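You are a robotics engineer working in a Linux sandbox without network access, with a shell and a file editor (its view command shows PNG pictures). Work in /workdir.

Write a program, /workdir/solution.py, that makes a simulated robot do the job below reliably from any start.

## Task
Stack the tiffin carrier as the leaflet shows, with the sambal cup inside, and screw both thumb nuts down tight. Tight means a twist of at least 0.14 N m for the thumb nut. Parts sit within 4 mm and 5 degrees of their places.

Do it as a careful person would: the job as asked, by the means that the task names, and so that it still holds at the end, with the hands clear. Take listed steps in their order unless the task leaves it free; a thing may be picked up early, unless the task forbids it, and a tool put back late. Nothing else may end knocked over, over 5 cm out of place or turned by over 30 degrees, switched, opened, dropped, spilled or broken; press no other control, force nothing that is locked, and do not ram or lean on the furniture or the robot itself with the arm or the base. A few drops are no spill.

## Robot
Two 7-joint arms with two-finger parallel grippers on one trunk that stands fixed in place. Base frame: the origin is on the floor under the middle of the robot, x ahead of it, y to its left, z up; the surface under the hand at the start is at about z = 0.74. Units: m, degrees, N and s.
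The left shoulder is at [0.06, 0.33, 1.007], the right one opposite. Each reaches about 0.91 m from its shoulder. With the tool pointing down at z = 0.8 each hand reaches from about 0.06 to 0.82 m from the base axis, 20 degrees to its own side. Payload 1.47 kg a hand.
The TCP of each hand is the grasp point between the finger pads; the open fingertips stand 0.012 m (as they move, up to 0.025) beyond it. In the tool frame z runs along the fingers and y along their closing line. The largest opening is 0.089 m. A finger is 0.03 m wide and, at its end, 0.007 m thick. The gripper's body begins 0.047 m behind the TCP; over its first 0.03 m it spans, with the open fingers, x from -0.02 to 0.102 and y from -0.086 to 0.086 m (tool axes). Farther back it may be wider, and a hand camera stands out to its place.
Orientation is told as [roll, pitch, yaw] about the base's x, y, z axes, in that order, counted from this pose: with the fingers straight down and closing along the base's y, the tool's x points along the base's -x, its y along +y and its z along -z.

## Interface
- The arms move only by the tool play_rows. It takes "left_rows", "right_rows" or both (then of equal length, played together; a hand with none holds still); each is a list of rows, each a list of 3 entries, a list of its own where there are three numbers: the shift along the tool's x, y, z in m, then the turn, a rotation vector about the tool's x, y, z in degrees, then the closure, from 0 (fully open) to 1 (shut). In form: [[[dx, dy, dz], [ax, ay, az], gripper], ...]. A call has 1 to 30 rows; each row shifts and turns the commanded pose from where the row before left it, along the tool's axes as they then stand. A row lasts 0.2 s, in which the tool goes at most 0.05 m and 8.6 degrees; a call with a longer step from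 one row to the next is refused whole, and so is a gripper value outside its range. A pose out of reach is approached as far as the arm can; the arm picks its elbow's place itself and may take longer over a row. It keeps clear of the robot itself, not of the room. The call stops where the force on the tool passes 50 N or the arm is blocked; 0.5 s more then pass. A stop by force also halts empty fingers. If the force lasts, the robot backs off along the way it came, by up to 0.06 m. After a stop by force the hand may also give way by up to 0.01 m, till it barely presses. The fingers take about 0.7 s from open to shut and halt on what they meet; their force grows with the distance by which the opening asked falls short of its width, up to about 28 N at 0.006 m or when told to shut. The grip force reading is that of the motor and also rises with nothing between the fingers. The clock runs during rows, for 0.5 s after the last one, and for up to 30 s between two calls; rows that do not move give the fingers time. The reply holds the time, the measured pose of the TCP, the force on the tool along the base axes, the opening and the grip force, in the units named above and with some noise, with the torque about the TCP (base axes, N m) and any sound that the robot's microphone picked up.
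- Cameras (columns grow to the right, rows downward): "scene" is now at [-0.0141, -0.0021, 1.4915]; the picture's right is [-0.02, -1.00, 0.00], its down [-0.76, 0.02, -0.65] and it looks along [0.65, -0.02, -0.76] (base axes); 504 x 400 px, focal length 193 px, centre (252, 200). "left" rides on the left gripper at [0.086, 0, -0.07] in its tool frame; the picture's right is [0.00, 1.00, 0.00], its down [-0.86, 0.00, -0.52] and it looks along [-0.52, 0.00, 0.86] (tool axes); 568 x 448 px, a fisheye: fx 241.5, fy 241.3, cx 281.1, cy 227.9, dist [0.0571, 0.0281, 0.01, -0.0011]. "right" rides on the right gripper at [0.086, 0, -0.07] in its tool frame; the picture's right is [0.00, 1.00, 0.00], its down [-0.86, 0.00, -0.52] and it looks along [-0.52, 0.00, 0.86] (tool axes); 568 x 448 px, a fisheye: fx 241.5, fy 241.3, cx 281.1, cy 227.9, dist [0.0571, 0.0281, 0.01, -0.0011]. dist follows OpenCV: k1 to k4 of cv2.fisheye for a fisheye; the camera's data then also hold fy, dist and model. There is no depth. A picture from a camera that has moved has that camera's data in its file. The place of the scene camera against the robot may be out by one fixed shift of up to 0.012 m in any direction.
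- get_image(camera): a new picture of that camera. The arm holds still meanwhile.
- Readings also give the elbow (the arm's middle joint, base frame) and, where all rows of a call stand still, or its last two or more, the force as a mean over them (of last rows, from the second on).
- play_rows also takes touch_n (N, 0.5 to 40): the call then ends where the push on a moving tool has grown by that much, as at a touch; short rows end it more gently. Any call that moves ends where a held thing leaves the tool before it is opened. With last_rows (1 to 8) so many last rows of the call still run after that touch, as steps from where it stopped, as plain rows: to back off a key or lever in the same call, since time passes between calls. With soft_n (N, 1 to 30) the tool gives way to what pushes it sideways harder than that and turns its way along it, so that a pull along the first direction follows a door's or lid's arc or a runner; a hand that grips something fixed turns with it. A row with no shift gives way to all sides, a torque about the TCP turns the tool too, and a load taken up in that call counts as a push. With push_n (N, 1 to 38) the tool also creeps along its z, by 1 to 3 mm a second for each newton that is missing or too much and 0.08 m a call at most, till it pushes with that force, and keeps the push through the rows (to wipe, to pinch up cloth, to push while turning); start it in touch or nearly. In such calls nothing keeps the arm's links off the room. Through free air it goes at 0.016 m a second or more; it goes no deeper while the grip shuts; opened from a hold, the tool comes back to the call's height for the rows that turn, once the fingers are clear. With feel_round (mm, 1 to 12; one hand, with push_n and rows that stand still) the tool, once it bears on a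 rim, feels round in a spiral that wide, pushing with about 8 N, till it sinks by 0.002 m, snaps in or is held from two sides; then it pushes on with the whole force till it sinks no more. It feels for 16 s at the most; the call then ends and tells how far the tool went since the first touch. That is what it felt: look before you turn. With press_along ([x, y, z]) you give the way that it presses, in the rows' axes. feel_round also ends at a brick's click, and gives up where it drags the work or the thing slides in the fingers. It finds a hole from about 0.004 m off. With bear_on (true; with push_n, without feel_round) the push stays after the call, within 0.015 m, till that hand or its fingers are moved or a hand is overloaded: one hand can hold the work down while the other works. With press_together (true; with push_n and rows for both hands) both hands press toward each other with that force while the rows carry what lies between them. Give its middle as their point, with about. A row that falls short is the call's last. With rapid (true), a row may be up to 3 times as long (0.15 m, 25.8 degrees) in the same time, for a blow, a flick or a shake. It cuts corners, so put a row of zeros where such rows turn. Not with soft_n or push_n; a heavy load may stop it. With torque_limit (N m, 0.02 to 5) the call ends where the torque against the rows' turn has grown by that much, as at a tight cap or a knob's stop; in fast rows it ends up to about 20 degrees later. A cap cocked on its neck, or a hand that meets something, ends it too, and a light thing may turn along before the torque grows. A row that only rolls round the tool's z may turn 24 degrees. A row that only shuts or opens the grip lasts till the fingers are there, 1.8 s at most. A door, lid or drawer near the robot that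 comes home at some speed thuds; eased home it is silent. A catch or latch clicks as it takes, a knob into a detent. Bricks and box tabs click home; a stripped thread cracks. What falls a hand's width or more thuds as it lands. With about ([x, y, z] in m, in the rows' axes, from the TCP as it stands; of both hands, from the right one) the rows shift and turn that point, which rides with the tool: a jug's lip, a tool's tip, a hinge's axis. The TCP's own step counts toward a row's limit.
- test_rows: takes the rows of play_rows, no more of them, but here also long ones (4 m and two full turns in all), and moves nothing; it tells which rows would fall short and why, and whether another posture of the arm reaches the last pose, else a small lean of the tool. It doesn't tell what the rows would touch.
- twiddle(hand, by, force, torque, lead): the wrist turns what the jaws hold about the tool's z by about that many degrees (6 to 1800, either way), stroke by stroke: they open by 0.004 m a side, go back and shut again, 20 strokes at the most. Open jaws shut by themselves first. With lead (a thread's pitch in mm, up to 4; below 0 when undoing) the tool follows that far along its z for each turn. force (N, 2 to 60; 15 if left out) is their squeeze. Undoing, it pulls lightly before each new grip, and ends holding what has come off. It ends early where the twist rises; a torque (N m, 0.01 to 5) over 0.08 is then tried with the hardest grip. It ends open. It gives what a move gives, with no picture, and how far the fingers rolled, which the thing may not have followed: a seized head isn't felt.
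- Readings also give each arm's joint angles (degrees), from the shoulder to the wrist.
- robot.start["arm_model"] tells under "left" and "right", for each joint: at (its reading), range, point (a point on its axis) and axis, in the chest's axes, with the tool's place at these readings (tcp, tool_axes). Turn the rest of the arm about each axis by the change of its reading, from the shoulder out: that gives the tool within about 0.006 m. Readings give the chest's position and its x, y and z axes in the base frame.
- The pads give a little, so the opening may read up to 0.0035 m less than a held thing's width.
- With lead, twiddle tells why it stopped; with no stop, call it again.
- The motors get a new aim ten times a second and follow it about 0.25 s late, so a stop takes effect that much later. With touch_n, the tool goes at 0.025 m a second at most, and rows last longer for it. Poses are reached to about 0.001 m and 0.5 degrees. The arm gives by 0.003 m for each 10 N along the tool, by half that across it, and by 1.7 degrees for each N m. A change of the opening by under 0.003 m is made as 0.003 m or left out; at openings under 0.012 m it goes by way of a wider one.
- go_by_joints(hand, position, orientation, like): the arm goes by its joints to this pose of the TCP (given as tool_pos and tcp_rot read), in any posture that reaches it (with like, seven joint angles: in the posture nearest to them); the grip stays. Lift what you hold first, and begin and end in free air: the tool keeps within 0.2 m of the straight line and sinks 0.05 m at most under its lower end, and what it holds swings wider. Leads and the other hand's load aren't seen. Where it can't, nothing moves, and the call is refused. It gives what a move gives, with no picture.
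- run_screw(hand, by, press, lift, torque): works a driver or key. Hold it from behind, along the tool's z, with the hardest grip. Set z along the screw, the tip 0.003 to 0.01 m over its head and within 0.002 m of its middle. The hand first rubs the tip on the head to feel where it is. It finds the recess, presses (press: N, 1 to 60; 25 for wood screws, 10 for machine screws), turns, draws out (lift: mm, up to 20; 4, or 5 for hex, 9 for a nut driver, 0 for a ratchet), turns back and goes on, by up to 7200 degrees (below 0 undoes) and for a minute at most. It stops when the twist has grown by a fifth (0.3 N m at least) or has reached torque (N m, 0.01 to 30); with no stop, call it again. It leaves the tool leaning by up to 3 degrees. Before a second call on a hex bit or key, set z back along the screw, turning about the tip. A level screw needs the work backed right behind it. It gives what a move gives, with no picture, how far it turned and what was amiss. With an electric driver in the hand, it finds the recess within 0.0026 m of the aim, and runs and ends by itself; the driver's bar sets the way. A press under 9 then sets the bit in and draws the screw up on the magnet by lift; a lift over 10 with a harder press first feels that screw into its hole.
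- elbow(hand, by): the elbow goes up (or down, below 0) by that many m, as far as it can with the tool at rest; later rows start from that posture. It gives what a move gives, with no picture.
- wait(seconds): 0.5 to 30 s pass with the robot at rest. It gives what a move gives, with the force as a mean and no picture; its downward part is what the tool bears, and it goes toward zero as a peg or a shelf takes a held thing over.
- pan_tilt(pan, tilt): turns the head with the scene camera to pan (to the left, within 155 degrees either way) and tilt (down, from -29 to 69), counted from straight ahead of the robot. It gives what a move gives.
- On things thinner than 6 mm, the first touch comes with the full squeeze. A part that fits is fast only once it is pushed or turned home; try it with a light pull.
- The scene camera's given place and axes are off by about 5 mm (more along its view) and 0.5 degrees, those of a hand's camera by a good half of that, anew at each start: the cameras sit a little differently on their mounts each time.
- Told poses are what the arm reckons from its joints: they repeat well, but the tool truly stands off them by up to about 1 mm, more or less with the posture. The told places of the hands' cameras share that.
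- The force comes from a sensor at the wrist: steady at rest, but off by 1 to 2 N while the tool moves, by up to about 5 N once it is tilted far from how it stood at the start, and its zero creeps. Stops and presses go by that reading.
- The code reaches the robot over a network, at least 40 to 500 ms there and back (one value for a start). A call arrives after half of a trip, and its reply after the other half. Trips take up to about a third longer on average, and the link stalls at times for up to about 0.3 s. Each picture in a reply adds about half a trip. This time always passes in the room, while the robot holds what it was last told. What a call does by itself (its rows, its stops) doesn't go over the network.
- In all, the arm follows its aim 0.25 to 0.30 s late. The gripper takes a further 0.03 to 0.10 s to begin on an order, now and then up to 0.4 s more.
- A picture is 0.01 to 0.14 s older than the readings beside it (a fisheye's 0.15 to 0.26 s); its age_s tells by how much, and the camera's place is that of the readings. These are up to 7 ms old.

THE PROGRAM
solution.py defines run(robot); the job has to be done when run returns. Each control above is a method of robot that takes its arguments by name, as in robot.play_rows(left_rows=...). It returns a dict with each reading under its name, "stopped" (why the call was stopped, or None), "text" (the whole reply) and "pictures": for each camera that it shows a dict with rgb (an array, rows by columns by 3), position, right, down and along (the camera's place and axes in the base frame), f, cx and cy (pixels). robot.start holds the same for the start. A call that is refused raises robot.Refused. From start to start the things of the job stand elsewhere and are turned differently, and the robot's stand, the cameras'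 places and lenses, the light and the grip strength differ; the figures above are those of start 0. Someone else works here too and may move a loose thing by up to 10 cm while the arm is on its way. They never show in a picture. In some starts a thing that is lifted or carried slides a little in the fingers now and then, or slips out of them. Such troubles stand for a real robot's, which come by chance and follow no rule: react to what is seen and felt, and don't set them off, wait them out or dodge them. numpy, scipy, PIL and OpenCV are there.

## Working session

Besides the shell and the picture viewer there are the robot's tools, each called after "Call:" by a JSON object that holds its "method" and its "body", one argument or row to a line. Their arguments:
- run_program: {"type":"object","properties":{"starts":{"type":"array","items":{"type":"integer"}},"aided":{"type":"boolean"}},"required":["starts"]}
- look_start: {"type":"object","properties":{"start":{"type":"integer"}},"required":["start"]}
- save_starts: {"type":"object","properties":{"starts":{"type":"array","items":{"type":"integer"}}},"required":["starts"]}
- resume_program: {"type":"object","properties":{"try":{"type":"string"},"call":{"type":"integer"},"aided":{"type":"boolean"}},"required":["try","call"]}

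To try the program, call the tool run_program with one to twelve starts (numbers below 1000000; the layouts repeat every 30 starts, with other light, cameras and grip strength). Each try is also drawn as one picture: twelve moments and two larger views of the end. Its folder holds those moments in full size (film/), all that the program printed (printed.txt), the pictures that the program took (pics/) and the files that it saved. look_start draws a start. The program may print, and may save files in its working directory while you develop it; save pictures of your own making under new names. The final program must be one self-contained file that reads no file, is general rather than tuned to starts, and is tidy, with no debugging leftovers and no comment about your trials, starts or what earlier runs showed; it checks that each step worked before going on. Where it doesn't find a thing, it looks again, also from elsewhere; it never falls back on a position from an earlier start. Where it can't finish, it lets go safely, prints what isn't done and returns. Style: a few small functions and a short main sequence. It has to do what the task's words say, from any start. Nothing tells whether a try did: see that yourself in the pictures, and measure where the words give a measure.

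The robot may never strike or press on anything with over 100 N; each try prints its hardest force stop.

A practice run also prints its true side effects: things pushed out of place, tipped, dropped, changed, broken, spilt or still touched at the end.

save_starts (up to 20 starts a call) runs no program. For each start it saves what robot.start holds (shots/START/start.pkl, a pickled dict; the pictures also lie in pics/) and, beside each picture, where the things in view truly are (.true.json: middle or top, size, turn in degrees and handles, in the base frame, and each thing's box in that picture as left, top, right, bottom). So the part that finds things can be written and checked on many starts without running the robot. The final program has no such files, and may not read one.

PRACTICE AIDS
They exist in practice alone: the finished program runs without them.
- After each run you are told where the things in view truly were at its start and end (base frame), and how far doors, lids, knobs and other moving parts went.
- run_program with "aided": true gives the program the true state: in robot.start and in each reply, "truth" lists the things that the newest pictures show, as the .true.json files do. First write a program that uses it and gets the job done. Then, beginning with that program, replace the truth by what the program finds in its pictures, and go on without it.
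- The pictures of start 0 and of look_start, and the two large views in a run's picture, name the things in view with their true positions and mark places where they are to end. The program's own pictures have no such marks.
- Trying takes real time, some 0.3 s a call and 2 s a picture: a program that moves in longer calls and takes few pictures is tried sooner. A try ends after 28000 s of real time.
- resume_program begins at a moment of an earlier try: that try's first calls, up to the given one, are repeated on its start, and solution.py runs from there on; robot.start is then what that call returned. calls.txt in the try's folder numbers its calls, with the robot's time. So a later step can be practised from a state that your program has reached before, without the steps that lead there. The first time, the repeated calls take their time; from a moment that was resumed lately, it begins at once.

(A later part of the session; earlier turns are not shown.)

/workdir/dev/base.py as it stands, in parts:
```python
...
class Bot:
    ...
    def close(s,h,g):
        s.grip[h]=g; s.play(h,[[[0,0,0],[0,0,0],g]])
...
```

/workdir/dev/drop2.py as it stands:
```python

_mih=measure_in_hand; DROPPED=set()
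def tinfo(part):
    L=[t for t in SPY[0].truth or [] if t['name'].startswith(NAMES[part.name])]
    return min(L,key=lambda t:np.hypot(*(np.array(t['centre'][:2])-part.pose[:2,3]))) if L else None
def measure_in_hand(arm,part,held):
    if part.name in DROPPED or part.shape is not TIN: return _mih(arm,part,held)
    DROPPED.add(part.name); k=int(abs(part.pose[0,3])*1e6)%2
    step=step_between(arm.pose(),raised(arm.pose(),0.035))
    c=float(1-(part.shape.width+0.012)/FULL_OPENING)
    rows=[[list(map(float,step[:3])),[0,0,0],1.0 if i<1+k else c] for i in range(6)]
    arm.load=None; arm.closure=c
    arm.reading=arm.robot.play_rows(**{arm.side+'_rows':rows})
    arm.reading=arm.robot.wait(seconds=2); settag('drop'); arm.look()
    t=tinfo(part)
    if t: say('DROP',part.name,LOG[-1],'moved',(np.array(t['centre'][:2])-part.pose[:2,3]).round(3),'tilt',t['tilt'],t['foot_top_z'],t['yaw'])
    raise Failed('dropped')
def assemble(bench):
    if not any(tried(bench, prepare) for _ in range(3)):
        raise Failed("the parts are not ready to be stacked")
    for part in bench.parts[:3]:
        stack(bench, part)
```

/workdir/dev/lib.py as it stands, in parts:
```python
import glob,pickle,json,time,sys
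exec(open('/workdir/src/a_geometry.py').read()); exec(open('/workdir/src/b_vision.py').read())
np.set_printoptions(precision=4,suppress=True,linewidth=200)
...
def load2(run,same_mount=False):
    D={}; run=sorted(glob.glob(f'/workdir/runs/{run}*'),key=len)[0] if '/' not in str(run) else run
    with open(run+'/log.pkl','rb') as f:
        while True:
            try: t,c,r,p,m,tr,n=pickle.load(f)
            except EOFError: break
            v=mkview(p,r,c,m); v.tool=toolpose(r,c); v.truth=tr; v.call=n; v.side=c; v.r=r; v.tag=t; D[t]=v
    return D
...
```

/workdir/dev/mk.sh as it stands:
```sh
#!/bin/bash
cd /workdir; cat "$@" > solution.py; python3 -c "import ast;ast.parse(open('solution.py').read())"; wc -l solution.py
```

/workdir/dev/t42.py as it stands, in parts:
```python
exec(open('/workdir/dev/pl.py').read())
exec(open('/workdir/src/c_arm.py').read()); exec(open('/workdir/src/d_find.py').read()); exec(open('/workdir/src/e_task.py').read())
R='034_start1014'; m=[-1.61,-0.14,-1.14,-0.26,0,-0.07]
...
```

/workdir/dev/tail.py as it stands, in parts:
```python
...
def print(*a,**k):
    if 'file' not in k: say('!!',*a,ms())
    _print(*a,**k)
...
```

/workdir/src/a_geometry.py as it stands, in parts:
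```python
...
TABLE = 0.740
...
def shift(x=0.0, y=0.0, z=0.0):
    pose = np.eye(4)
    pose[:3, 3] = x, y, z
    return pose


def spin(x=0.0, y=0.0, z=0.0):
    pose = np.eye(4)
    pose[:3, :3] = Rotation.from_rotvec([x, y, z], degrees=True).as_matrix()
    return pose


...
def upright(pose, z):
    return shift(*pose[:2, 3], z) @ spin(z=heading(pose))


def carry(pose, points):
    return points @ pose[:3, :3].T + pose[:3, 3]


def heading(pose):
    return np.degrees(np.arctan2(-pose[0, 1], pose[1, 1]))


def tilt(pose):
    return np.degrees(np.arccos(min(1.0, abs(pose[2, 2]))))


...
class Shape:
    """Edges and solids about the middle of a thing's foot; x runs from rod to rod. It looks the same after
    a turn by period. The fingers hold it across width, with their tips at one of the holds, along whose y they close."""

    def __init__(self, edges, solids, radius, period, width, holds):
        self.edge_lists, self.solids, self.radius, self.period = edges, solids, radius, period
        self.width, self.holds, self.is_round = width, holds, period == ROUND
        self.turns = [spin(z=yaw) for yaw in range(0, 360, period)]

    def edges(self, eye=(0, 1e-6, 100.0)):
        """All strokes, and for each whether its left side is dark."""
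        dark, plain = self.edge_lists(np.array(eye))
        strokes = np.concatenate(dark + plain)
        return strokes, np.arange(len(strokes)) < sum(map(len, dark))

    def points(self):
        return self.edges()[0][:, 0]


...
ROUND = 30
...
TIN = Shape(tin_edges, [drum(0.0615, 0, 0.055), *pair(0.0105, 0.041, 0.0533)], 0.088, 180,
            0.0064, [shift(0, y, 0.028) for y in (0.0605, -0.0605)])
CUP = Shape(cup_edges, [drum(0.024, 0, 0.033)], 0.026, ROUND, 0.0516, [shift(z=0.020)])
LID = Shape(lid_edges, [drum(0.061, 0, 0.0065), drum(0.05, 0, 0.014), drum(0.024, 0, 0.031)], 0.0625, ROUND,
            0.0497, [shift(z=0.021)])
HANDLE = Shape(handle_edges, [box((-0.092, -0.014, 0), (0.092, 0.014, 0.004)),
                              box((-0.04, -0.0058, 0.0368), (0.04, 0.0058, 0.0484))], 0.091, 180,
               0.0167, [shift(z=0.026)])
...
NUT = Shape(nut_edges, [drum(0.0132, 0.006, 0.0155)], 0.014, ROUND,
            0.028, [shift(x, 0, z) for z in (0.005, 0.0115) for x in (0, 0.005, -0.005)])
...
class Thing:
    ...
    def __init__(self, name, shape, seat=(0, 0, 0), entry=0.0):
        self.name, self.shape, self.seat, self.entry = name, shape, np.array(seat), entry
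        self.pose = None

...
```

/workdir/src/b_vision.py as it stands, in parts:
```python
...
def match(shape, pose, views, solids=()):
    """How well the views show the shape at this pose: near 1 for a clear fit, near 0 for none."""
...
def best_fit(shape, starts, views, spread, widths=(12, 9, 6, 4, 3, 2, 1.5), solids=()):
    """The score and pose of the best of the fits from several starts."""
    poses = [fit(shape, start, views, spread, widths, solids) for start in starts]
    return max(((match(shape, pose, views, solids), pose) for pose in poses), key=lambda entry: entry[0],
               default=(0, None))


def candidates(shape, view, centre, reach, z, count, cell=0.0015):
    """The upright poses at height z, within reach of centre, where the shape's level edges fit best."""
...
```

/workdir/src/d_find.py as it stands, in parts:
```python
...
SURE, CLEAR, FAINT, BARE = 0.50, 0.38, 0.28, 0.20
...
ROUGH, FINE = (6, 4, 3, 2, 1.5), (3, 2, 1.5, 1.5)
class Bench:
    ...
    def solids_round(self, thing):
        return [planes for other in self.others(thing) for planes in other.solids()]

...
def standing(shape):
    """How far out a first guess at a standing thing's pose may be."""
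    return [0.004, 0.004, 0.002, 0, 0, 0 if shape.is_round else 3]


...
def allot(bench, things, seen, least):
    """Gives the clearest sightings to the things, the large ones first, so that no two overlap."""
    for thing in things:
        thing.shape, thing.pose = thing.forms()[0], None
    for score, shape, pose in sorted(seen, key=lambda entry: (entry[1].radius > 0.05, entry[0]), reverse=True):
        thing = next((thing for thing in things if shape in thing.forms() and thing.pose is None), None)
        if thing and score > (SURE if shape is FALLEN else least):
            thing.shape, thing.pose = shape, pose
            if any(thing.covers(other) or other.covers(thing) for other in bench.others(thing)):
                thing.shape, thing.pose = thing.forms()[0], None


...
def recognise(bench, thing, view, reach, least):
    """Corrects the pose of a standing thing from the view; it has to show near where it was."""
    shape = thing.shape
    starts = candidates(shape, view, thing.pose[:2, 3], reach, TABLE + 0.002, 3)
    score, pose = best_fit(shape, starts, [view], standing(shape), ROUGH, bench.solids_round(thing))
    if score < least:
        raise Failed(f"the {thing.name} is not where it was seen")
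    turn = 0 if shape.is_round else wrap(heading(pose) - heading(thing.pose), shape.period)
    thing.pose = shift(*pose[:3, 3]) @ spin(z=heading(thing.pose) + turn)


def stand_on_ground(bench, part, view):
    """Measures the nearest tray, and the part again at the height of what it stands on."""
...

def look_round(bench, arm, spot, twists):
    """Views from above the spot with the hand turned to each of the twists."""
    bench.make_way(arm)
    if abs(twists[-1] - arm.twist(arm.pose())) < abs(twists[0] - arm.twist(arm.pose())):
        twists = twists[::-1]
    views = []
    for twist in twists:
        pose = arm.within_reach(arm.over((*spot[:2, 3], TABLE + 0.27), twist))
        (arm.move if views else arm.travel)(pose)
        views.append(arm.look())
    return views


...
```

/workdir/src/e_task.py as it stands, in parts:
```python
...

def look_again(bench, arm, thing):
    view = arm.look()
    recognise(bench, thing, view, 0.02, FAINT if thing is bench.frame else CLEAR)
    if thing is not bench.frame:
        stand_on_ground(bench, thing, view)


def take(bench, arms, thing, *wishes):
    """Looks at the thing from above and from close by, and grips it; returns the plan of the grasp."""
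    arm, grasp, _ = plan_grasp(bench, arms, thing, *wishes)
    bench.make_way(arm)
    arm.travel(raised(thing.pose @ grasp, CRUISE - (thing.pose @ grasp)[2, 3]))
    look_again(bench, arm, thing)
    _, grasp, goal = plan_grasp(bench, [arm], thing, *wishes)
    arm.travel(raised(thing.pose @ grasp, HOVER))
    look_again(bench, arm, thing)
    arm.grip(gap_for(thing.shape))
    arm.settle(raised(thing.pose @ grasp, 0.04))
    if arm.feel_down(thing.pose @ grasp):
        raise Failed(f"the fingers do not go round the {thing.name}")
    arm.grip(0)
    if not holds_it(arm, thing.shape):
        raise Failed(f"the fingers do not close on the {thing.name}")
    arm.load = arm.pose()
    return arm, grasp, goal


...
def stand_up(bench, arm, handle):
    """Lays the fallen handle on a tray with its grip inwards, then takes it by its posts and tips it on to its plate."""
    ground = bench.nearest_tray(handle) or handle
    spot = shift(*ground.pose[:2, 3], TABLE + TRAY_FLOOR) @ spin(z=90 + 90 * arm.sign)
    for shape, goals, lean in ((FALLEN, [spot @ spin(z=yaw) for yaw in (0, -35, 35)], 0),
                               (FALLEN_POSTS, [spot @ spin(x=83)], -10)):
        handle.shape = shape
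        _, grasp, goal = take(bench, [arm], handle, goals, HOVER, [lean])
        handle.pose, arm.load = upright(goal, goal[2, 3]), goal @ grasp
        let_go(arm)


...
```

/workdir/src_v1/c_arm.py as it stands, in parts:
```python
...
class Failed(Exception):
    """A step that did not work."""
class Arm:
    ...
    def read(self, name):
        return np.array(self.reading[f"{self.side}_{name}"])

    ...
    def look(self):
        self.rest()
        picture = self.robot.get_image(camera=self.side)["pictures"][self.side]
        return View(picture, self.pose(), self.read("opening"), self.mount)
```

```bash
cd /workdir && cat dev/pl.py; cat > dev/t47.py <<'E'
exec(open('/workdir/dev/pl.py').read())
for f in 'c_arm','d_find','e_task': exec(open(f'/workdir/src/{f}.py').read())
import re
from multiprocessing import Pool
SH={'green':TIN,'yellow':TIN,'red':TIN,'sambal':CUP,'lid':LID,'handle':HANDLE,'first':NUT,'second':NUT}
NM={'green':'green','yellow':'yellow','red':'red','sambal':'sambal','lid':'tiffin lid','handle':'carrying','first':'thumb','second':'thumb'}
def job(r):
    D=load2(r); out=[]
    for tag,v in D.items():
        if 'take' not in tag or not v.truth: continue
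        c=v.tool[:2,3]
        T=[t for t in v.truth if any(t['name'].startswith(n) for n in NM.values())]
        if not T: continue
        t=min(T,key=lambda t:np.hypot(*(np.array(t['centre'][:2])-c)))
        if np.hypot(*(np.array(t['centre'][:2])-c))>0.1 or t['foot_top_z'][0]>0.755 or t['tilt']>20: continue
        k=[k for k in NM if t['name'].startswith(NM[k])][0]; shape=SH[k]
        starts=candidates(shape,v,np.array(t['centre'][:2]),0.02,TABLE+0.002,3)
        s0,p0=best_fit(shape,starts,[v],standing(shape),ROUGH)
        if p0 is None: continue
        t0=time.time()
        p=upright(p0,TABLE+0.010)
        tips=[p@spin(x=a,y=b) for a,b in((6,0),(-6,0),(0,6),(0,-6))]
        s1,p1=best_fit(shape,tips,[v],[.004,.004,.004,3,3,0 if shape.is_round else 3],(9,6,4,3,2,1.5))
        h=t['size'][2]/2; cen=carry(p1,np.array([0,0,h]))
        out.append(f"{r[-8:]} {tag:8} {k:7} z{v.tool[2,3]:.2f} true_tilt {t['tilt']} s0 {s0:.2f} s1 {s1:.2f} gain {s1-s0:+.2f} tilt {tilt(p1):.1f} err {((cen-t['centre'])*1e3).round(1)} {time.time()-t0:.1f}s")
    return out
if __name__=='__main__':
    runs=sorted(glob.glob('/workdir/runs/041_*'))+sorted(glob.glob('/workdir/runs/040_*'))
    with Pool(2) as p: R=p.map(job,runs)
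    for o in R: print('\n'.join(o))
E
OMP_NUM_THREADS=1 python3 dev/t47.py > /tmp/t47.txt; grep -v "true_tilt 0" /tmp/t47.txt; echo; grep "true_tilt 0" /tmp/t47.txt | sort -k12 -g | awk '{print}' | sort -t' ' -k1,1 | awk '{for(i=1;i<=NF;i++) if($i=="tilt"){t=$(i+1)}; if(t>2) print}' | head -40; grep -c "true_tilt 0" /tmp/t47.txt
```

```text
exec(open('/workdir/dev/lib.py').read())
def pv(run,k,mount,opening=0.0887):
    f=glob.glob(f'/workdir/runs/{run}/pics/{int(k):03d}_*.png')[0]
    p=json.load(open(f[:-4]+'.json')); p['rgb']=cv2.imread(f)[:,:,::-1].copy()
    C=np.eye(4); C[:3,3]=p['position']; C[:3,:3]=Rotation.from_matrix(np.array([p['right'],p['down'],p['along']]).T).as_matrix()
    T=C@np.linalg.inv(CAMERA); v=View(p,T,opening,np.array(mount,float)/[1e3,1e3,1e3,1,1,1]); v.tool=T; v.tag=f.split('/')[-1]; return v
MM=[1e3,1e3,1e3,1,1,1]
start303 25take   green   z1.03 true_tilt 2 s0 0.74 s1 0.75 gain +0.01 tilt 0.5 err [-0.   0.6 -2.5] 0.2s
start303 26take   green   z0.86 true_tilt 2 s0 0.75 s1 0.79 gain +0.04 tilt 2.2 err [-1.1 -0.1 -1.6] 0.2s
start303 42take   yellow  z1.02 true_tilt 6 s0 0.62 s1 0.78 gain +0.16 tilt 6.4 err [-0.6  0.1 -1.8] 0.2s
start303 43take   yellow  z0.86 true_tilt 6 s0 0.42 s1 0.54 gain +0.12 tilt 0.2 err [-1. -2. -0.] 0.2s
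start312 40take   yellow  z1.03 true_tilt 8 s0 0.61 s1 0.77 gain +0.16 tilt 7.6 err [ 0.2 -0.1 -0.8] 0.2s
start312 41take   yellow  z0.86 true_tilt 8 s0 0.32 s1 0.85 gain +0.53 tilt 7.7 err [-0.4  0.2 -2.2] 0.2s
start312 52take   yellow  z1.02 true_tilt 8 s0 0.60 s1 0.76 gain +0.16 tilt 7.7 err [ 0.1 -0.2 -1.2] 0.1s
start312 53take   yellow  z0.86 true_tilt 8 s0 0.32 s1 0.87 gain +0.55 tilt 7.6 err [-0.5  0.1 -2. ] 0.2s
start312 60take   yellow  z1.03 true_tilt 8 s0 0.55 s1 0.77 gain +0.22 tilt 8.1 err [ 0.4 -0.1 -1.2] 0.2s
start312 61take   yellow  z0.86 true_tilt 8 s0 0.33 s1 0.84 gain +0.51 tilt 7.7 err [-0.7  0.3 -2.1] 0.2s
start312 70take   yellow  z1.03 true_tilt 8 s0 0.60 s1 0.73 gain +0.13 tilt 7.4 err [ 0.3 -0.3 -0.9] 0.2s
start312 71take   yellow  z0.86 true_tilt 8 s0 0.33 s1 0.86 gain +0.53 tilt 7.6 err [-0.4  0.2 -2.1] 0.2s
start312 78take   yellow  z1.02 true_tilt 8 s0 0.54 s1 0.78 gain +0.24 tilt 7.2 err [ 0.5 -0.  -0.7] 0.2s
start312 79take   yellow  z0.86 true_tilt 8 s0 0.32 s1 0.82 gain +0.50 tilt 7.8 err [-0.8  0.1 -1.9] 0.2s
start313 25take   green   z1.02 true_tilt 6 s0 0.78 s1 0.81 gain +0.03 tilt 4.2 err [-0.   0.9 -2.4] 0.2s
start313 26take   green   z0.86 true_tilt 6 s0 0.37 s1 0.71 gain +0.34 tilt 5.5 err [-0.2  0.1 -1.6] 0.2s
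start313 33take   green   z1.03 true_tilt 6 s0 0.80 s1 0.82 gain +0.01 tilt 4.1 err [ 0.   0.4 -2.4] 0.2s
start313 34take   green   z0.86 true_tilt 6 s0 0.37 s1 0.55 gain +0.18 tilt 5.7 err [-0.2 -0.  -1.7] 0.2s
start313 43take   green   z1.03 true_tilt 6 s0 0.79 s1 0.83 gain +0.04 tilt 5.0 err [ 0.   0.4 -1.9] 0.2s
start313 44take   green   z0.86 true_tilt 6 s0 0.34 s1 0.58 gain +0.24 tilt 5.6 err [-0.   0.1 -1.7] 0.2s
start313 51take   green   z1.02 true_tilt 6 s0 0.78 s1 0.82 gain +0.04 tilt 4.3 err [-0.1  0.8 -2.7] 0.2s
start313 52take   green   z0.86 true_tilt 6 s0 0.37 s1 0.63 gain +0.26 tilt 5.6 err [-0.3 -0.1 -1.6] 0.2s
start313 61take   green   z1.02 true_tilt 6 s0 0.80 s1 0.82 gain +0.01 tilt 4.3 err [-0.1  0.7 -2.7] 0.2s
start313 62take   green   z0.86 true_tilt 6 s0 0.37 s1 0.70 gain +0.33 tilt 5.5 err [-0.2  0.1 -1.6] 0.2s
start316 42take   yellow  z1.02 true_tilt 7 s0 0.63 s1 0.79 gain +0.15 tilt 7.1 err [ 0.4  0.1 -1.2] 0.2s
start316 43take   yellow  z0.86 true_tilt 7 s0 0.35 s1 0.84 gain +0.49 tilt 6.7 err [-0.2  0.1 -1.7] 0.2s
start316 52take   yellow  z1.02 true_tilt 7 s0 0.64 s1 0.79 gain +0.15 tilt 6.5 err [ 0.2 -0.3 -1.3] 0.2s
start316 53take   yellow  z0.86 true_tilt 7 s0 0.36 s1 0.85 gain +0.48 tilt 6.7 err [-0.2 -0.  -1.8] 0.1s
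start316 60take   yellow  z1.03 true_tilt 7 s0 0.66 s1 0.81 gain +0.14 tilt 6.7 err [-0.1 -0.1 -1.6] 0.2s
start316 61take   yellow  z0.86 true_tilt 7 s0 0.31 s1 0.84 gain +0.53 tilt 6.7 err [-0.3 -0.2 -1.6] 0.2s
start316 70take   yellow  z1.02 true_tilt 7 s0 0.64 s1 0.82 gain +0.18 tilt 6.6 err [ 0.  -0.3 -1.7] 0.2s
start316 71take   yellow  z0.86 true_tilt 7 s0 0.36 s1 0.85 gain +0.49 tilt 6.7 err [-0.1 -0.1 -1.8] 0.2s
start316 78take   yellow  z1.02 true_tilt 7 s0 0.65 s1 0.82 gain +0.17 tilt 7.5 err [ 0.3  0.2 -1.4] 0.1s
start316 79take   yellow  z0.86 true_tilt 7 s0 0.31 s1 0.84 gain +0.53 tilt 6.8 err [-0.3  0.1 -1.6] 0.2s
start319 48take   yellow  z1.03 true_tilt 6 s0 0.65 s1 0.81 gain +0.17 tilt 6.1 err [ 0.1  0.5 -1.4] 0.2s
start319 49take   yellow  z0.86 true_tilt 6 s0 0.39 s1 0.54 gain +0.15 tilt 0.8 err [ 0.3 -1.8  1.2] 0.2s
start319 62take   yellow  z1.03 true_tilt 6 s0 0.66 s1 0.82 gain +0.16 tilt 6.2 err [ 0.   0.6 -1.4] 0.2s
start319 63take   yellow  z0.86 true_tilt 6 s0 0.36 s1 0.52 gain +0.16 tilt 0.8 err [ 0.3 -1.6  1.3] 0.2s
start319 76take   yellow  z1.02 true_tilt 6 s0 0.65 s1 0.83 gain +0.17 tilt 6.3 err [ 0.2  0.7 -1.4] 0.2s
start319 77take   yellow  z0.86 true_tilt 6 s0 0.39 s1 0.52 gain +0.13 tilt 3.4 err [ 2.  -1.5  3.2] 0.1s
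start319 90take   yellow  z1.02 true_tilt 6 s0 0.67 s1 0.82 gain +0.15 tilt 6.1 err [-0.1  0.6 -1.7] 0.1s
start319 91take   yellow  z0.86 true_tilt 6 s0 0.32 s1 0.57 gain +0.26 tilt 1.8 err [ 0.  -2.5  1.5] 0.2s
start328 25take   green   z1.02 true_tilt 1 s0 0.66 s1 0.66 gain +0.00 tilt 0.1 err [ 0.4  0.5 -0.2] 0.1s
start328 26take   green   z0.86 true_tilt 1 s0 0.80 s1 0.80 gain +0.01 tilt 1.1 err [-0.   1.1 -1.6] 0.1s

start316 34take   yellow  z0.86 true_tilt 0 s0 0.76 s1 0.55 gain -0.21 tilt 3.9 err [-0.3 -2.   1.4] 0.2s
start319 34take   yellow  z0.86 true_tilt 0 s0 0.73 s1 0.55 gain -0.17 tilt 3.9 err [-0.  -1.9  2.1] 0.2s
start328 33take   first   z1.03 true_tilt 0 s0 0.70 s1 0.75 gain +0.05 tilt 5.2 err [ 2.3 -0.8 10.3] 0.1s
start328 34take   first   z0.86 true_tilt 0 s0 0.70 s1 0.71 gain +0.02 tilt 6.4 err [ 2.6 -0.4  2.7] 0.1s
start328 46take   first   z1.02 true_tilt 0 s0 0.54 s1 0.60 gain +0.06 tilt 5.6 err [3.  1.  9.9] 0.1s
start328 47take   first   z0.86 true_tilt 0 s0 0.51 s1 0.46 gain -0.05 tilt 5.9 err [ 2.8 -0.6  5.9] 0.1s
start328 4take    first   z1.02 true_tilt 0 s0 0.59 s1 0.63 gain +0.04 tilt 6.4 err [3.2 1.4 4.6] 0.1s
start328 5take    first   z0.98 true_tilt 0 s0 0.57 s1 0.61 gain +0.05 tilt 6.4 err [3.5 1.  4.3] 0.1s
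tart1002 32take   sambal  z1.02 true_tilt 0 s0 0.73 s1 0.73 gain -0.00 tilt 4.1 err [ 2.2 -0.2  2.8] 0.1s
tart1002 33take   sambal  z0.85 true_tilt 0 s0 0.77 s1 0.61 gain -0.17 tilt 5.7 err [-2.  -0.6  1.1] 0.1s
tart1002 54take   first   z1.02 true_tilt 0 s0 0.80 s1 0.87 gain +0.07 tilt 5.8 err [ 1.2 -3.  10.2] 0.1s
tart1002 55take   first   z0.83 true_tilt 0 s0 0.82 s1 0.81 gain -0.00 tilt 3.8 err [ 0.7 -1.9  2.5] 0.1s
tart1002 66take   first   z1.03 true_tilt 0 s0 0.69 s1 0.70 gain +0.01 tilt 3.9 err [0.8 0.5 4.4] 0.1s
tart1002 67take   first   z0.84 true_tilt 0 s0 0.46 s1 0.47 gain +0.01 tilt 5.1 err [0.3 2.4 3.2] 0.1s
tart1013 21take   yellow  z0.86 true_tilt 0 s0 0.75 s1 0.56 gain -0.19 tilt 3.7 err [ 0.3 -1.9  1.7] 0.2s
tart1013 32take   sambal  z1.03 true_tilt 0 s0 0.66 s1 0.66 gain -0.00 tilt 5.0 err [0.9 1.9 2.1] 0.1s
tart1013 33take   sambal  z0.85 true_tilt 0 s0 0.77 s1 0.64 gain -0.12 tilt 6.1 err [ 1.2 -1.8  3.9] 0.1s
tart1013 62take   first   z1.03 true_tilt 0 s0 0.77 s1 0.88 gain +0.11 tilt 7.4 err [1.2 0.7 7.6] 0.1s
tart1013 63take   first   z0.83 true_tilt 0 s0 0.75 s1 0.76 gain +0.01 tilt 3.7 err [1.7 0.9 2.5] 0.1s
tart1013 74take   first   z1.02 true_tilt 0 s0 0.82 s1 0.85 gain +0.03 tilt 6.2 err [0.  2.7 9.6] 0.1s
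tart1013 75take   first   z0.83 true_tilt 0 s0 0.61 s1 0.65 gain +0.04 tilt 5.0 err [0.1 2.9 2.8] 0.1s
tart1014 32take   sambal  z1.02 true_tilt 0 s0 0.66 s1 0.68 gain +0.03 tilt 3.7 err [ 2.2 -0.2  2.4] 0.1s
tart1014 33take   sambal  z0.85 true_tilt 0 s0 0.90 s1 0.71 gain -0.18 tilt 6.1 err [1.4 1.9 4.5] 0.1s
tart1014 55take   handle  z1.03 true_tilt 0 s0 0.79 s1 0.81 gain +0.02 tilt 2.7 err [ 0.2 -1.2  2.9] 0.1s
tart1014 63take   first   z1.03 true_tilt 0 s0 0.75 s1 0.74 gain -0.01 tilt 7.1 err [0.5 2.1 7.3] 0.1s
tart1014 64take   first   z0.83 true_tilt 0 s0 0.76 s1 0.79 gain +0.03 tilt 5.2 err [0.2 2.5 3.6] 0.1s
tart1014 76take   first   z1.02 true_tilt 0 s0 0.70 s1 0.78 gain +0.08 tilt 6.8 err [-0.2  2.1  9. ] 0.1s
tart1014 77take   first   z0.83 true_tilt 0 s0 0.66 s1 0.66 gain +0.00 tilt 5.2 err [0.  1.9 2.7] 0.1s
tart1023 32take   sambal  z1.03 true_tilt 0 s0 0.72 s1 0.74 gain +0.02 tilt 4.0 err [1.8 0.6 2.8] 0.1s
tart1023 33take   sambal  z0.85 true_tilt 0 s0 0.81 s1 0.68 gain -0.13 tilt 5.5 err [-0.2  1.9  3. ] 0.1s
tart1023 54take   first   z1.03 true_tilt 0 s0 0.68 s1 0.78 gain +0.10 tilt 7.4 err [1.9 0.6 7.6] 0.1s
tart1023 55take   first   z0.83 true_tilt 0 s0 0.79 s1 0.78 gain -0.01 tilt 3.9 err [1.8 0.3 2.4] 0.1s
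tart1023 66take   first   z1.02 true_tilt 0 s0 0.84 s1 0.87 gain +0.03 tilt 6.6 err [0.3 2.8 9.2] 0.1s
tart1023 67take   first   z0.83 true_tilt 0 s0 0.77 s1 0.79 gain +0.02 tilt 3.5 err [0.2 2.5 3.1] 0.1s
114
```

```bash
cd /workdir && python3 - <<'E'
import re
p='src/d_find.py'; s=open(p).read()
s=s.replace('''    """Corrects the pose of a standing thing from the view; it has to show near where it was."""''','''    """Corrects the pose of a standing thing, which has to show near where it was, and returns its score."""''')
s=s.replace('''    thing.pose = shift(*pose[:3, 3]) @ spin(z=heading(thing.pose) + turn)

''','''    thing.pose = shift(*pose[:3, 3]) @ spin(z=heading(thing.pose) + turn)
    return score

''')
s=s.replace('''def look_round(bench, arm, spot, twists):''','''def look_again(bench, arm, thing):
    """Measures a thing from where the hand is. A large part that has dropped may lean on a tray's rim."""
    view, shape, before = arm.look(), thing.shape, thing.pose
    if thing is bench.frame:
        return recognise(bench, thing, view, 0.02, FAINT)
    level = recognise(bench, thing, view, 0.02, BARE)
    stand_on_ground(bench, thing, view)
    tips = [upright(thing.pose, TABLE + 0.01) @ spin(x, y) for x, y in ((6, 0), (-6, 0), (0, 6), (0, -6))]
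    leaning, pose = best_fit(shape, [before] + tips if shape.is_large else [], [view],
                             np.add(standing(shape), [0, 0, 0.002, 3, 3, 0]), (9, *ROUGH), bench.solids_round(thing))
    if max(level, leaning) < CLEAR:
        raise Failed(f"the {thing.name} does not show clearly")
    if leaning > level + 0.1:
        thing.pose = pose


def look_round(bench, arm, spot, twists):''')
s=s.replace("(entry[1].radius > 0.05, entry[0])","(entry[1].is_large, entry[0])")
open(p,'w').write(s)
p='src/e_task.py'; s=open(p).read()
a=s.index('def look_again'); b=s.index('def take(')
s=s[:a]+s[b:]
open(p,'w').write(s)
p='src/a_geometry.py'; s=open(p).read()
s=s.replace("self.width, self.holds, self.is_round = width, holds, period == ROUND","self.width, self.holds, self.is_round, self.is_large = width, holds, period == ROUND, radius > 0.05")
open(p,'w').write(s)
E
cat > dev/t48.py <<'E'
exec(open('/workdir/dev/pl.py').read())
for f in 'c_arm','d_find','e_task': exec(open(f'/workdir/src/{f}.py').read())
import re
from multiprocessing import Pool
SH={'green':TIN,'yellow':TIN,'red':TIN,'lid':LID,'handle':HANDLE}
NM={'green':'green','yellow':'yellow','red':'red','lid':'tiffin lid','handle':'carrying'}
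def job(r):
    try: D=load2(r)
    except Exception as e: return []
    out=[]; prev={}
    for l in open(r+'/dev.txt'):
        m=re.match(r'#\d+  see (\w+) (?:tin )?(\d+take) \(([-\d.]+) ([-\d.]+) ([-\d.]+) y([-\d.]+)',l)
        if not m or m[1] not in SH or m[2] not in D: continue
        v=D[m[2]]; shape=SH[m[1]]; p=shift(*[float(m[i])/1e3 for i in(3,4,5)])@spin(z=float(m[6]))
        T=[t for t in v.truth or [] if t['name'].startswith(NM[m[1]])]
        s0,p0=best_fit(shape,candidates(shape,v,p[:2,3],0.02,TABLE+0.002,3),[v],standing(shape),ROUGH)
        tips=[upright(p,TABLE+.01)@spin(a,b) for a,b in((6,0),(-6,0),(0,6),(0,-6))]
        s1,p1=best_fit(shape,[p]+tips,[v],np.add(standing(shape),[0,0,.002,3,3,0]),(9,*ROUGH))
        out.append((r[-8:],m[2],m[1],round(v.tool[2,3],2),T[0]['tilt'] if T else -1,round(s0,2),round(s1-s0,2),round(tilt(p1),1),((p1-p)[:3,3]*1e3).round(1)))
    return out
if __name__=='__main__':
    runs=sorted(glob.glob('/workdir/runs/03[01]_*')+glob.glob('/workdir/runs/029_*')+glob.glob('/workdir/runs/040_*'))
    with Pool(2) as p: R=sum(p.map(job,runs),[])
    print(len(R))
    for k in SH: g=[r[6] for r in R if r[2]==k]; print(k,len(g),np.percentile(g,[5,50,95,100]).round(2))
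    for r in sorted(R,key=lambda r:-r[6])[:15]: print(*r)
E
OMP_NUM_THREADS=1 timeout 560 python3 dev/t48.py
```

```text
301
green 59 [0.   0.   0.02 0.03]
yellow 60 [0.   0.   0.01 0.02]
red 58 [-0.    0.    0.02  0.03]
lid 64 [-0.01  0.01  0.02  0.04]
handle 60 [-0.02  0.01  0.05  0.08]
start245 47take handle 0.86 0 0.77 0.08 2.2 [ 0.5 -0.   2. ]
start254 47take handle 0.85 0 0.74 0.07 1.9 [ 0.4 -0.   0.6]
start249 59take handle 0.86 0 0.83 0.05 2.1 [ 1.5 -0.3 -2.6]
start255 65take handle 0.86 0 0.82 0.05 1.6 [ 1.3 -0.1 -1.4]
start245 40take lid 1.03 0 0.67 0.04 1.3 [0.8 0.2 2.1]
start244 41take lid 0.85 0 0.78 0.03 0.3 [-0.6 -0.1 -1. ]
start247 26take red 1.02 0 0.64 0.03 1.0 [-0.9 -0.1 -0.7]
start252 46take handle 1.02 0 0.64 0.03 2.4 [ 0.8  0.3 -1.8]
start254 46take handle 1.03 0 0.69 0.03 2.2 [ 0.9 -0.4  4.6]
start256 12take green 1.03 0 0.83 0.03 1.1 [-0.3  0.8 -1.5]
start258 47take handle 0.85 0 0.84 0.03 1.5 [ 1.  -0.1 -2.7]
start259 44take handle 1.02 0 0.76 0.03 0.7 [-0.5 -0.1  0.3]
start262 46take handle 1.03 0 0.8 0.03 0.5 [ 0.3 -0.  -0.1]
tart1002 12take green 1.02 0 0.8 0.03 1.0 [ 0.3  0.7 -1.3]
tart1014 55take handle 1.03 0 0.79 0.03 1.1 [ 0.5 -0.2 -0.1]
```

```bash
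cd /workdir && python3 - <<'E'
p='dev/drop2.py'; s=open(p).read()
s=s.replace("if part.name in DROPPED or part.shape is not TIN:","if part.name in DROPPED or part.shape in (CUP,NUT):")
s=s.replace("bench.parts[:3]","bench.parts")
open(p,'w').write(s)
E
dev/mk.sh src/*.py dev/harness.py dev/drop2.py dev/tail.py
```

```text
1226 solution.py
```

Call:
{"method": "run_program", "body": {
  "starts": [312,313,316,319],
  "aided": true
}}

```text
start 312: the program ran to its end; ended at 1191 s after 525 calls; force stops 0; side effects: none; picture: runs/042_start312/film.png
truly, at the start (base frame, m): carrier frame middle [0.612, -0.063, 0.847], turned 57.0 degrees; green tiffin tin middle [0.663, -0.42, 0.773], turned 1.0 degrees; yellow tiffin tin middle [0.665, 0.295, 0.773], turned 0.0 degrees; red tiffin tin middle [0.665, 0.145, 0.773], turned 0.0 degrees; sambal cup middle [0.545, 0.22, 0.761], turned -180.0 degrees; tiffin lid middle [0.685, -0.277, 0.76], turned -179.0 degrees; carrying handle middle [0.529, -0.375, 0.769], turned 101.0 degrees; thumb nut middle [0.492, 0.389, 0.748], turned -70.0 degrees; thumb nut middle [0.516, 0.087, 0.752], turned -19.0 degrees; beige tray middle [0.63, 0.22, 0.747], turned -90.0 degrees; cream tray middle [0.632, -0.353, 0.747], turned -89.0 degrees
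truly, at the end (base frame, m): carrier frame middle [0.586, -0.033, 0.847], turned 56.0 degrees; green tiffin tin middle [0.587, -0.033, 0.774], turned 56.0 degrees; yellow tiffin tin middle [0.586, -0.034, 0.826], turned 56.0 degrees; red tiffin tin middle [0.586, -0.034, 0.878], turned 56.0 degrees; tiffin lid middle [0.585, -0.033, 0.917], turned -154.0 degrees; carrying handle middle [0.586, -0.033, 0.958], turned -124.0 degrees; thumb nut middle [0.492, 0.389, 0.748], turned -70.0 degrees; thumb nut middle [0.516, 0.087, 0.752], turned -19.0 degrees; cream tray middle [0.632, -0.353, 0.747], turned -89.0 degrees; beige tray middle [0.63, 0.22, 0.747], turned -90.0 degrees
truly, parts that move: hall door lever turns from 0 (shut) to 40 (open) degrees: -0 at the start, -0 to -0 on the way, -0 at the end
Trouble: dropped
Trouble: the green tin does not sit in its place
Trouble: dropped
Trouble: the yellow tin does not sit in its place
Trouble: dropped
Trouble: the red tin does not sit in its place
Trouble: dropped
Trouble: the lid does not sit in its place
Trouble: dropped
Trouble: the handle does not sit in its place
Not done: put on the first thumb nut, put on the second thumb nut, tighten the first thumb nut, tighten the second thumb nut

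start 313: the program ran to its end; ended at 1074 s after 528 calls; force stops 0; side effects: none; picture: runs/042_start313/film.png
truly, at the start (base frame, m): carrier frame middle [0.668, -0.008, 0.847], turned -86.0 degrees; green tiffin tin middle [0.71, -0.363, 0.773], turned -3.0 degrees; yellow tiffin tin middle [0.708, 0.34, 0.773], turned 3.0 degrees; red tiffin tin middle [0.715, 0.19, 0.773], turned 3.0 degrees; sambal cup middle [0.592, 0.26, 0.761], turned -177.0 degrees; tiffin lid middle [0.743, -0.222, 0.76], turned 177.0 degrees; carrying handle middle [0.59, -0.268, 0.769], turned -93.0 degrees; thumb nut middle [0.578, 0.344, 0.752], turned -177.0 degrees; thumb nut middle [0.586, 0.174, 0.752], turned -177.0 degrees; beige tray middle [0.677, 0.264, 0.747], turned -87.0 degrees; cream tray middle [0.684, -0.293, 0.747], turned -93.0 degrees
truly, at the end (base frame, m): carrier frame middle [0.603, 0.002, 0.847], turned -115.0 degrees; green tiffin tin middle [0.603, 0.003, 0.774], turned 65.0 degrees; yellow tiffin tin middle [0.604, 0.003, 0.826], turned 65.0 degrees; red tiffin tin middle [0.604, 0.002, 0.878], turned 65.0 degrees; tiffin lid middle [0.603, 0.003, 0.917], turned -144.0 degrees; carrying handle middle [0.603, 0.003, 0.958], turned -115.0 degrees; thumb nut middle [0.578, 0.344, 0.752], turned -177.0 degrees; thumb nut middle [0.586, 0.174, 0.752], turned -177.0 degrees; beige tray middle [0.677, 0.264, 0.747], turned -87.0 degrees; cream tray middle [0.684, -0.294, 0.747], turned -93.0 degrees
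truly, parts that move: hall door lever turns from 0 (shut) to 40 (open) degrees: -0 at the start, -0 to -0 on the way, -0 at the end
Trouble: dropped
Trouble: the green tin does not sit in its place
Trouble: dropped
Trouble: the yellow tin does not sit in its place
Trouble: dropped
Trouble: the red tin does not sit in its place
Trouble: the fingers do not close on the lid
Trouble: the lid does not sit in its place
Trouble: dropped
Trouble: the lid does not sit in its place
Trouble: dropped
Trouble: the handle does not sit in its place
Not done: put on the first thumb nut, put on the second thumb nut, tighten the first thumb nut, tighten the second thumb nut

start 316: the program ran to its end; ended at 1188 s after 535 calls; force stops 0; side effects: none; picture: runs/042_start316/film.png
truly, at the start (base frame, m): carrier frame middle [0.599, 0.1, 0.847], turned 103.0 degrees; green tiffin tin middle [0.66, -0.268, 0.773], turned 0.0 degrees; yellow tiffin tin middle [0.664, 0.447, 0.773], turned -2.0 degrees; red tiffin tin middle [0.659, 0.297, 0.773], turned -2.0 degrees; sambal cup middle [0.542, 0.376, 0.761], turned 178.0 degrees; tiffin lid middle [0.685, -0.125, 0.76], turned 180.0 degrees; carrying handle middle [0.535, -0.18, 0.769], turned -90.0 degrees; thumb nut middle [0.534, 0.461, 0.752], turned 178.0 degrees; thumb nut middle [0.535, 0.26, 0.752], turned 175.0 degrees; beige tray middle [0.627, 0.373, 0.747], turned -92.0 degrees; cream tray middle [0.63, -0.2, 0.747], turned -90.0 degrees
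truly, at the end (base frame, m): carrier frame middle [0.564, 0.064, 0.847], turned 103.0 degrees; green tiffin tin middle [0.565, 0.065, 0.774], turned 103.0 degrees; yellow tiffin tin middle [0.563, 0.064, 0.826], turned -78.0 degrees; red tiffin tin middle [0.564, 0.064, 0.878], turned -78.0 degrees; tiffin lid middle [0.565, 0.063, 0.917], turned 157.0 degrees; carrying handle middle [0.565, 0.064, 0.958], turned -77.0 degrees; thumb nut middle [0.534, 0.461, 0.752], turned 178.0 degrees; thumb nut middle [0.535, 0.26, 0.752], turned 175.0 degrees; beige tray middle [0.627, 0.373, 0.747], turned -92.0 degrees; cream tray middle [0.63, -0.2, 0.747], turned -90.0 degrees
truly, parts that move: hall door lever turns from 0 (shut) to 40 (open) degrees: -0 at the start, -0 to -0 on the way, -0 at the end
Trouble: the green tin is not where it was seen
Trouble: the green tin does not sit in its place
Trouble: dropped
Trouble: the green tin does not sit in its place
Trouble: dropped
Trouble: the yellow tin does not sit in its place
Trouble: dropped
Trouble: the red tin does not sit in its place
Trouble: dropped
Trouble: the lid does not sit in its place
Trouble: dropped
Trouble: the handle does not sit in its place
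Not done: put on the first thumb nut, put on the second thumb nut, tighten the first thumb nut, tighten the second thumb nut

start 319: the program ran to its end; ended at 1139 s after 500 calls; force stops 0; side effects: none; picture: runs/042_start319/film.png
truly, at the start (base frame, m): carrier frame middle [0.595, 0.015, 0.847], turned -98.0 degrees; green tiffin tin middle [0.61, -0.318, 0.773], turned 0.0 degrees; yellow tiffin tin middle [0.606, 0.384, 0.773], turned 1.0 degrees; red tiffin tin middle [0.609, 0.234, 0.773], turned 1.0 degrees; sambal cup middle [0.488, 0.307, 0.761], turned -179.0 degrees; tiffin lid middle [0.635, -0.175, 0.76], turned 180.0 degrees; carrying handle middle [0.485, -0.23, 0.769], turned -90.0 degrees; thumb nut middle [0.476, 0.392, 0.752], turned -179.0 degrees; thumb nut middle [0.479, 0.222, 0.752], turned -179.0 degrees; beige tray middle [0.573, 0.309, 0.747], turned -89.0 degrees; cream tray middle [0.58, -0.25, 0.747], turned -90.0 degrees
truly, at the end (base frame, m): carrier frame middle [0.595, 0.016, 0.847], turned -98.0 degrees; green tiffin tin middle [0.595, 0.016, 0.774], turned -99.0 degrees; yellow tiffin tin middle [0.596, 0.016, 0.826], turned 82.0 degrees; red tiffin tin middle [0.596, 0.016, 0.878], turned 82.0 degrees; tiffin lid middle [0.595, 0.016, 0.917], turned -164.0 degrees; carrying handle middle [0.595, 0.016, 0.958], turned -98.0 degrees; thumb nut middle [0.476, 0.392, 0.752], turned -179.0 degrees; thumb nut middle [0.479, 0.222, 0.752], turned -179.0 degrees; beige tray middle [0.573, 0.309, 0.747], turned -89.0 degrees; cream tray middle [0.58, -0.25, 0.747], turned -90.0 degrees
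Trouble: dropped
Trouble: the green tin does not sit in its place
Trouble: dropped
Trouble: the yellow tin does not sit in its place
Trouble: dropped
Trouble: the red tin does not sit in its place
Trouble: dropped
Trouble: the lid does not sit in its place
Trouble: dropped
Trouble: the handle does not sit in its place
Not done: put on the first thumb nut, put on the second thumb nut, tighten the first thumb nut, tighten the second thumb nut
```

```bash
cd /workdir; for s in 312 313 316 319; do echo == $s; grep -E "DROP" runs/042_start$s/dev.txt | cut -c1-120; done; grep -B6 -A22 "do not close on the lid" runs/042_start313/dev.txt | grep -E "lid" | cut -c1-140
```

```text
== 312
#79 DROP green tin 14drop moved [-0.003  0.054] tilt 9 [0.74, 0.822] 2.0
#186 DROP yellow tin 37drop moved [-0.001  0.041] tilt 7 [0.743, 0.816] -1.0
#275 DROP red tin 56drop moved [0.003 0.037] tilt 0 [0.744, 0.802] 0.0
#396 DROP lid 79drop moved [-0.009 -0.007] tilt 0 [0.744, 0.776] -178.0
#467 DROP handle 92drop moved [ 0.001 -0.001] tilt 0 [0.744, 0.794] 101.0
== 313
#77 DROP green tin 14drop moved [ 0.002 -0.054] tilt 8 [0.743, 0.817] -3.0
#175 DROP yellow tin 35drop moved [-0.001  0.017] tilt 5 [0.743, 0.813] 2.0
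#253 DROP red tin 50drop moved [ 0.006 -0.036] tilt 7 [0.743, 0.815] 3.0
#405 DROP lid 79drop moved [0.005 0.001] tilt 0 [0.744, 0.776] 178.0
#477 DROP handle 92drop moved [-0.008 -0.   ] tilt 0 [0.744, 0.794] -92.0
== 316
#119 DROP green tin 26drop moved [-0.002  0.034] tilt 5 [0.74, 0.814] 4.0
#206 DROP yellow tin 43drop moved [-0.001  0.031] tilt 6 [0.743, 0.815] -1.0
#290 DROP red tin 60drop moved [ 0.002 -0.021] tilt 6 [0.743, 0.813] -2.0
#411 DROP lid 83drop moved [0. 0.] tilt 0 [0.744, 0.776] 174.0
#482 DROP handle 96drop moved [0.001 0.001] tilt 0 [0.744, 0.794] -94.0
== 319
#56 DROP green tin 12drop moved [-0.002  0.022] tilt 0 [0.744, 0.802] 0.0
#161 DROP yellow tin 35drop moved [0.003 0.02 ] tilt 6 [0.743, 0.813] 1.0
#258 DROP red tin 56drop moved [0.005 0.036] tilt 0 [0.744, 0.802] 1.0
#377 DROP lid 79drop moved [0.003 0.001] tilt 0 [0.744, 0.776] 174.0
#446 DROP handle 92drop moved [0.003 0.001] tilt 0 [0.744, 0.794] -87.0
#358  see lid 71take (743.5 -221.5 744.0 y-3.3 t0.0) err(0.5 0.5 0.0 y0.0) [0.57, 0.58]
#362  see lid 72take (743.7 -221.3 744.0 y-3.2 t0.0) err(0.7 0.7 0.0 y0.0) [0.72, 0.72]
#368 !! Trouble: the fingers do not close on the lid []
#379 !! Trouble: the lid does not sit in its place [0.37]
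#387  found lid (694.4 -271.9 744.7 y-0.0 t0.0) err(-0.6 1.1 0.7 y0.0)
#390  see lid 77take (695.4 -272.4 744.0 y-3.2 t0.0) err(0.4 0.6 0.0 y0.0) [0.71, 0.73]
#394  see lid 78take (695.4 -272.7 744.0 y-3.2 t0.0) err(0.4 0.3 0.0 y0.0) [0.71, 0.72]
#400  took lid right (0.0 -0.0 43.5 y180.0 t0.0) 0.0499
#405 DROP lid 79drop moved [0.005 0.001] tilt 0 [0.744, 0.776] 178.0
#415 !! Trouble: the lid does not sit in its place [0.39]
#423  found lid (700.5 -270.6 744.5 y-0.0 t0.0) err(0.5 1.4 0.5 y0.0)
```

```bash
cd /workdir && dev/mk.sh src/*.py && awk 'length>120{print FILENAME": "FNR": "length}' solution.py; python3 - <<'E'
import ast,collections,re
src=open('/workdir/solution.py').read(); t=ast.parse(src)
names=collections.Counter(re.findall(r'[A-Za-z_]\w*',src))
for n in ast.walk(t):
    if isinstance(n,(ast.FunctionDef,ast.ClassDef)) and names[n.name]<2: print('unused',n.name)
    if isinstance(n,ast.FunctionDef):
        st={x.id for x in ast.walk(n) if isinstance(x,ast.Name) and isinstance(x.ctx,ast.Store)}|{a.arg for a in n.args.args}
        ld={x.id for x in ast.walk(n) if isinstance(x,ast.Name) and isinstance(x.ctx,ast.Load)}
        u=st-ld-{'_','self'}
        if u: print(n.name,'unused local',u)
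for n in t.body:
    if isinstance(n,ast.Assign):
        for x in ast.walk(n.targets[0]):
            if isinstance(x,ast.Name) and names[x.id]<2: print('unused const',x.id)
print(max((n.end_lineno-n.lineno+1,n.name) for n in ast.walk(t) if isinstance(n,ast.FunctionDef)))
E
grep -nE "open\(|truth|print\(" solution.py
```

```text
1128 solution.py
solution.py: 235: 121
solution.py: 983: 121
cup_edges unused local {'eye'}
tray_edges unused local {'eye'}
unused run
(30, 'fit')
1000:        print(f"Trouble: {trouble}")
1128:    print("Not done: " + ", ".join(undone) if undone else "The carrier is stacked and both thumb nuts are tight.")
```

```bash
cd /workdir && python3 - <<'E'
p='src/a_geometry.py'; s=open(p).read()
old=s[s.index('    """Edges and solids about the middle'):s.index('    def __init__(self, edges, solids')]
s=s.replace(old,'''    """Edges and solids about the middle of a thing's foot; x runs from rod to rod. It looks the same after a turn
    by period. The fingers hold it across width, with their tips at one of the holds, along whose y they close."""

''')
open(p,'w').write(s)
p='src/e_task.py'; s=open(p).read()
s=s.replace('"""Lays the fallen handle on a tray with its grip inwards, then takes it by its posts and tips it on to its plate."""','"""Lays the fallen handle on a tray with its grip inwards, then takes it by its posts and tips it upright."""')
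open(p,'w').write(s)
E
dev/mk.sh src/*.py && awk 'length>120{print FILENAME": "FNR": "length}' solution.py; cp solution.py dev/final_v2.py; rm -rf src_v2; cp -r src src_v2
```

```text
1128 solution.py
```

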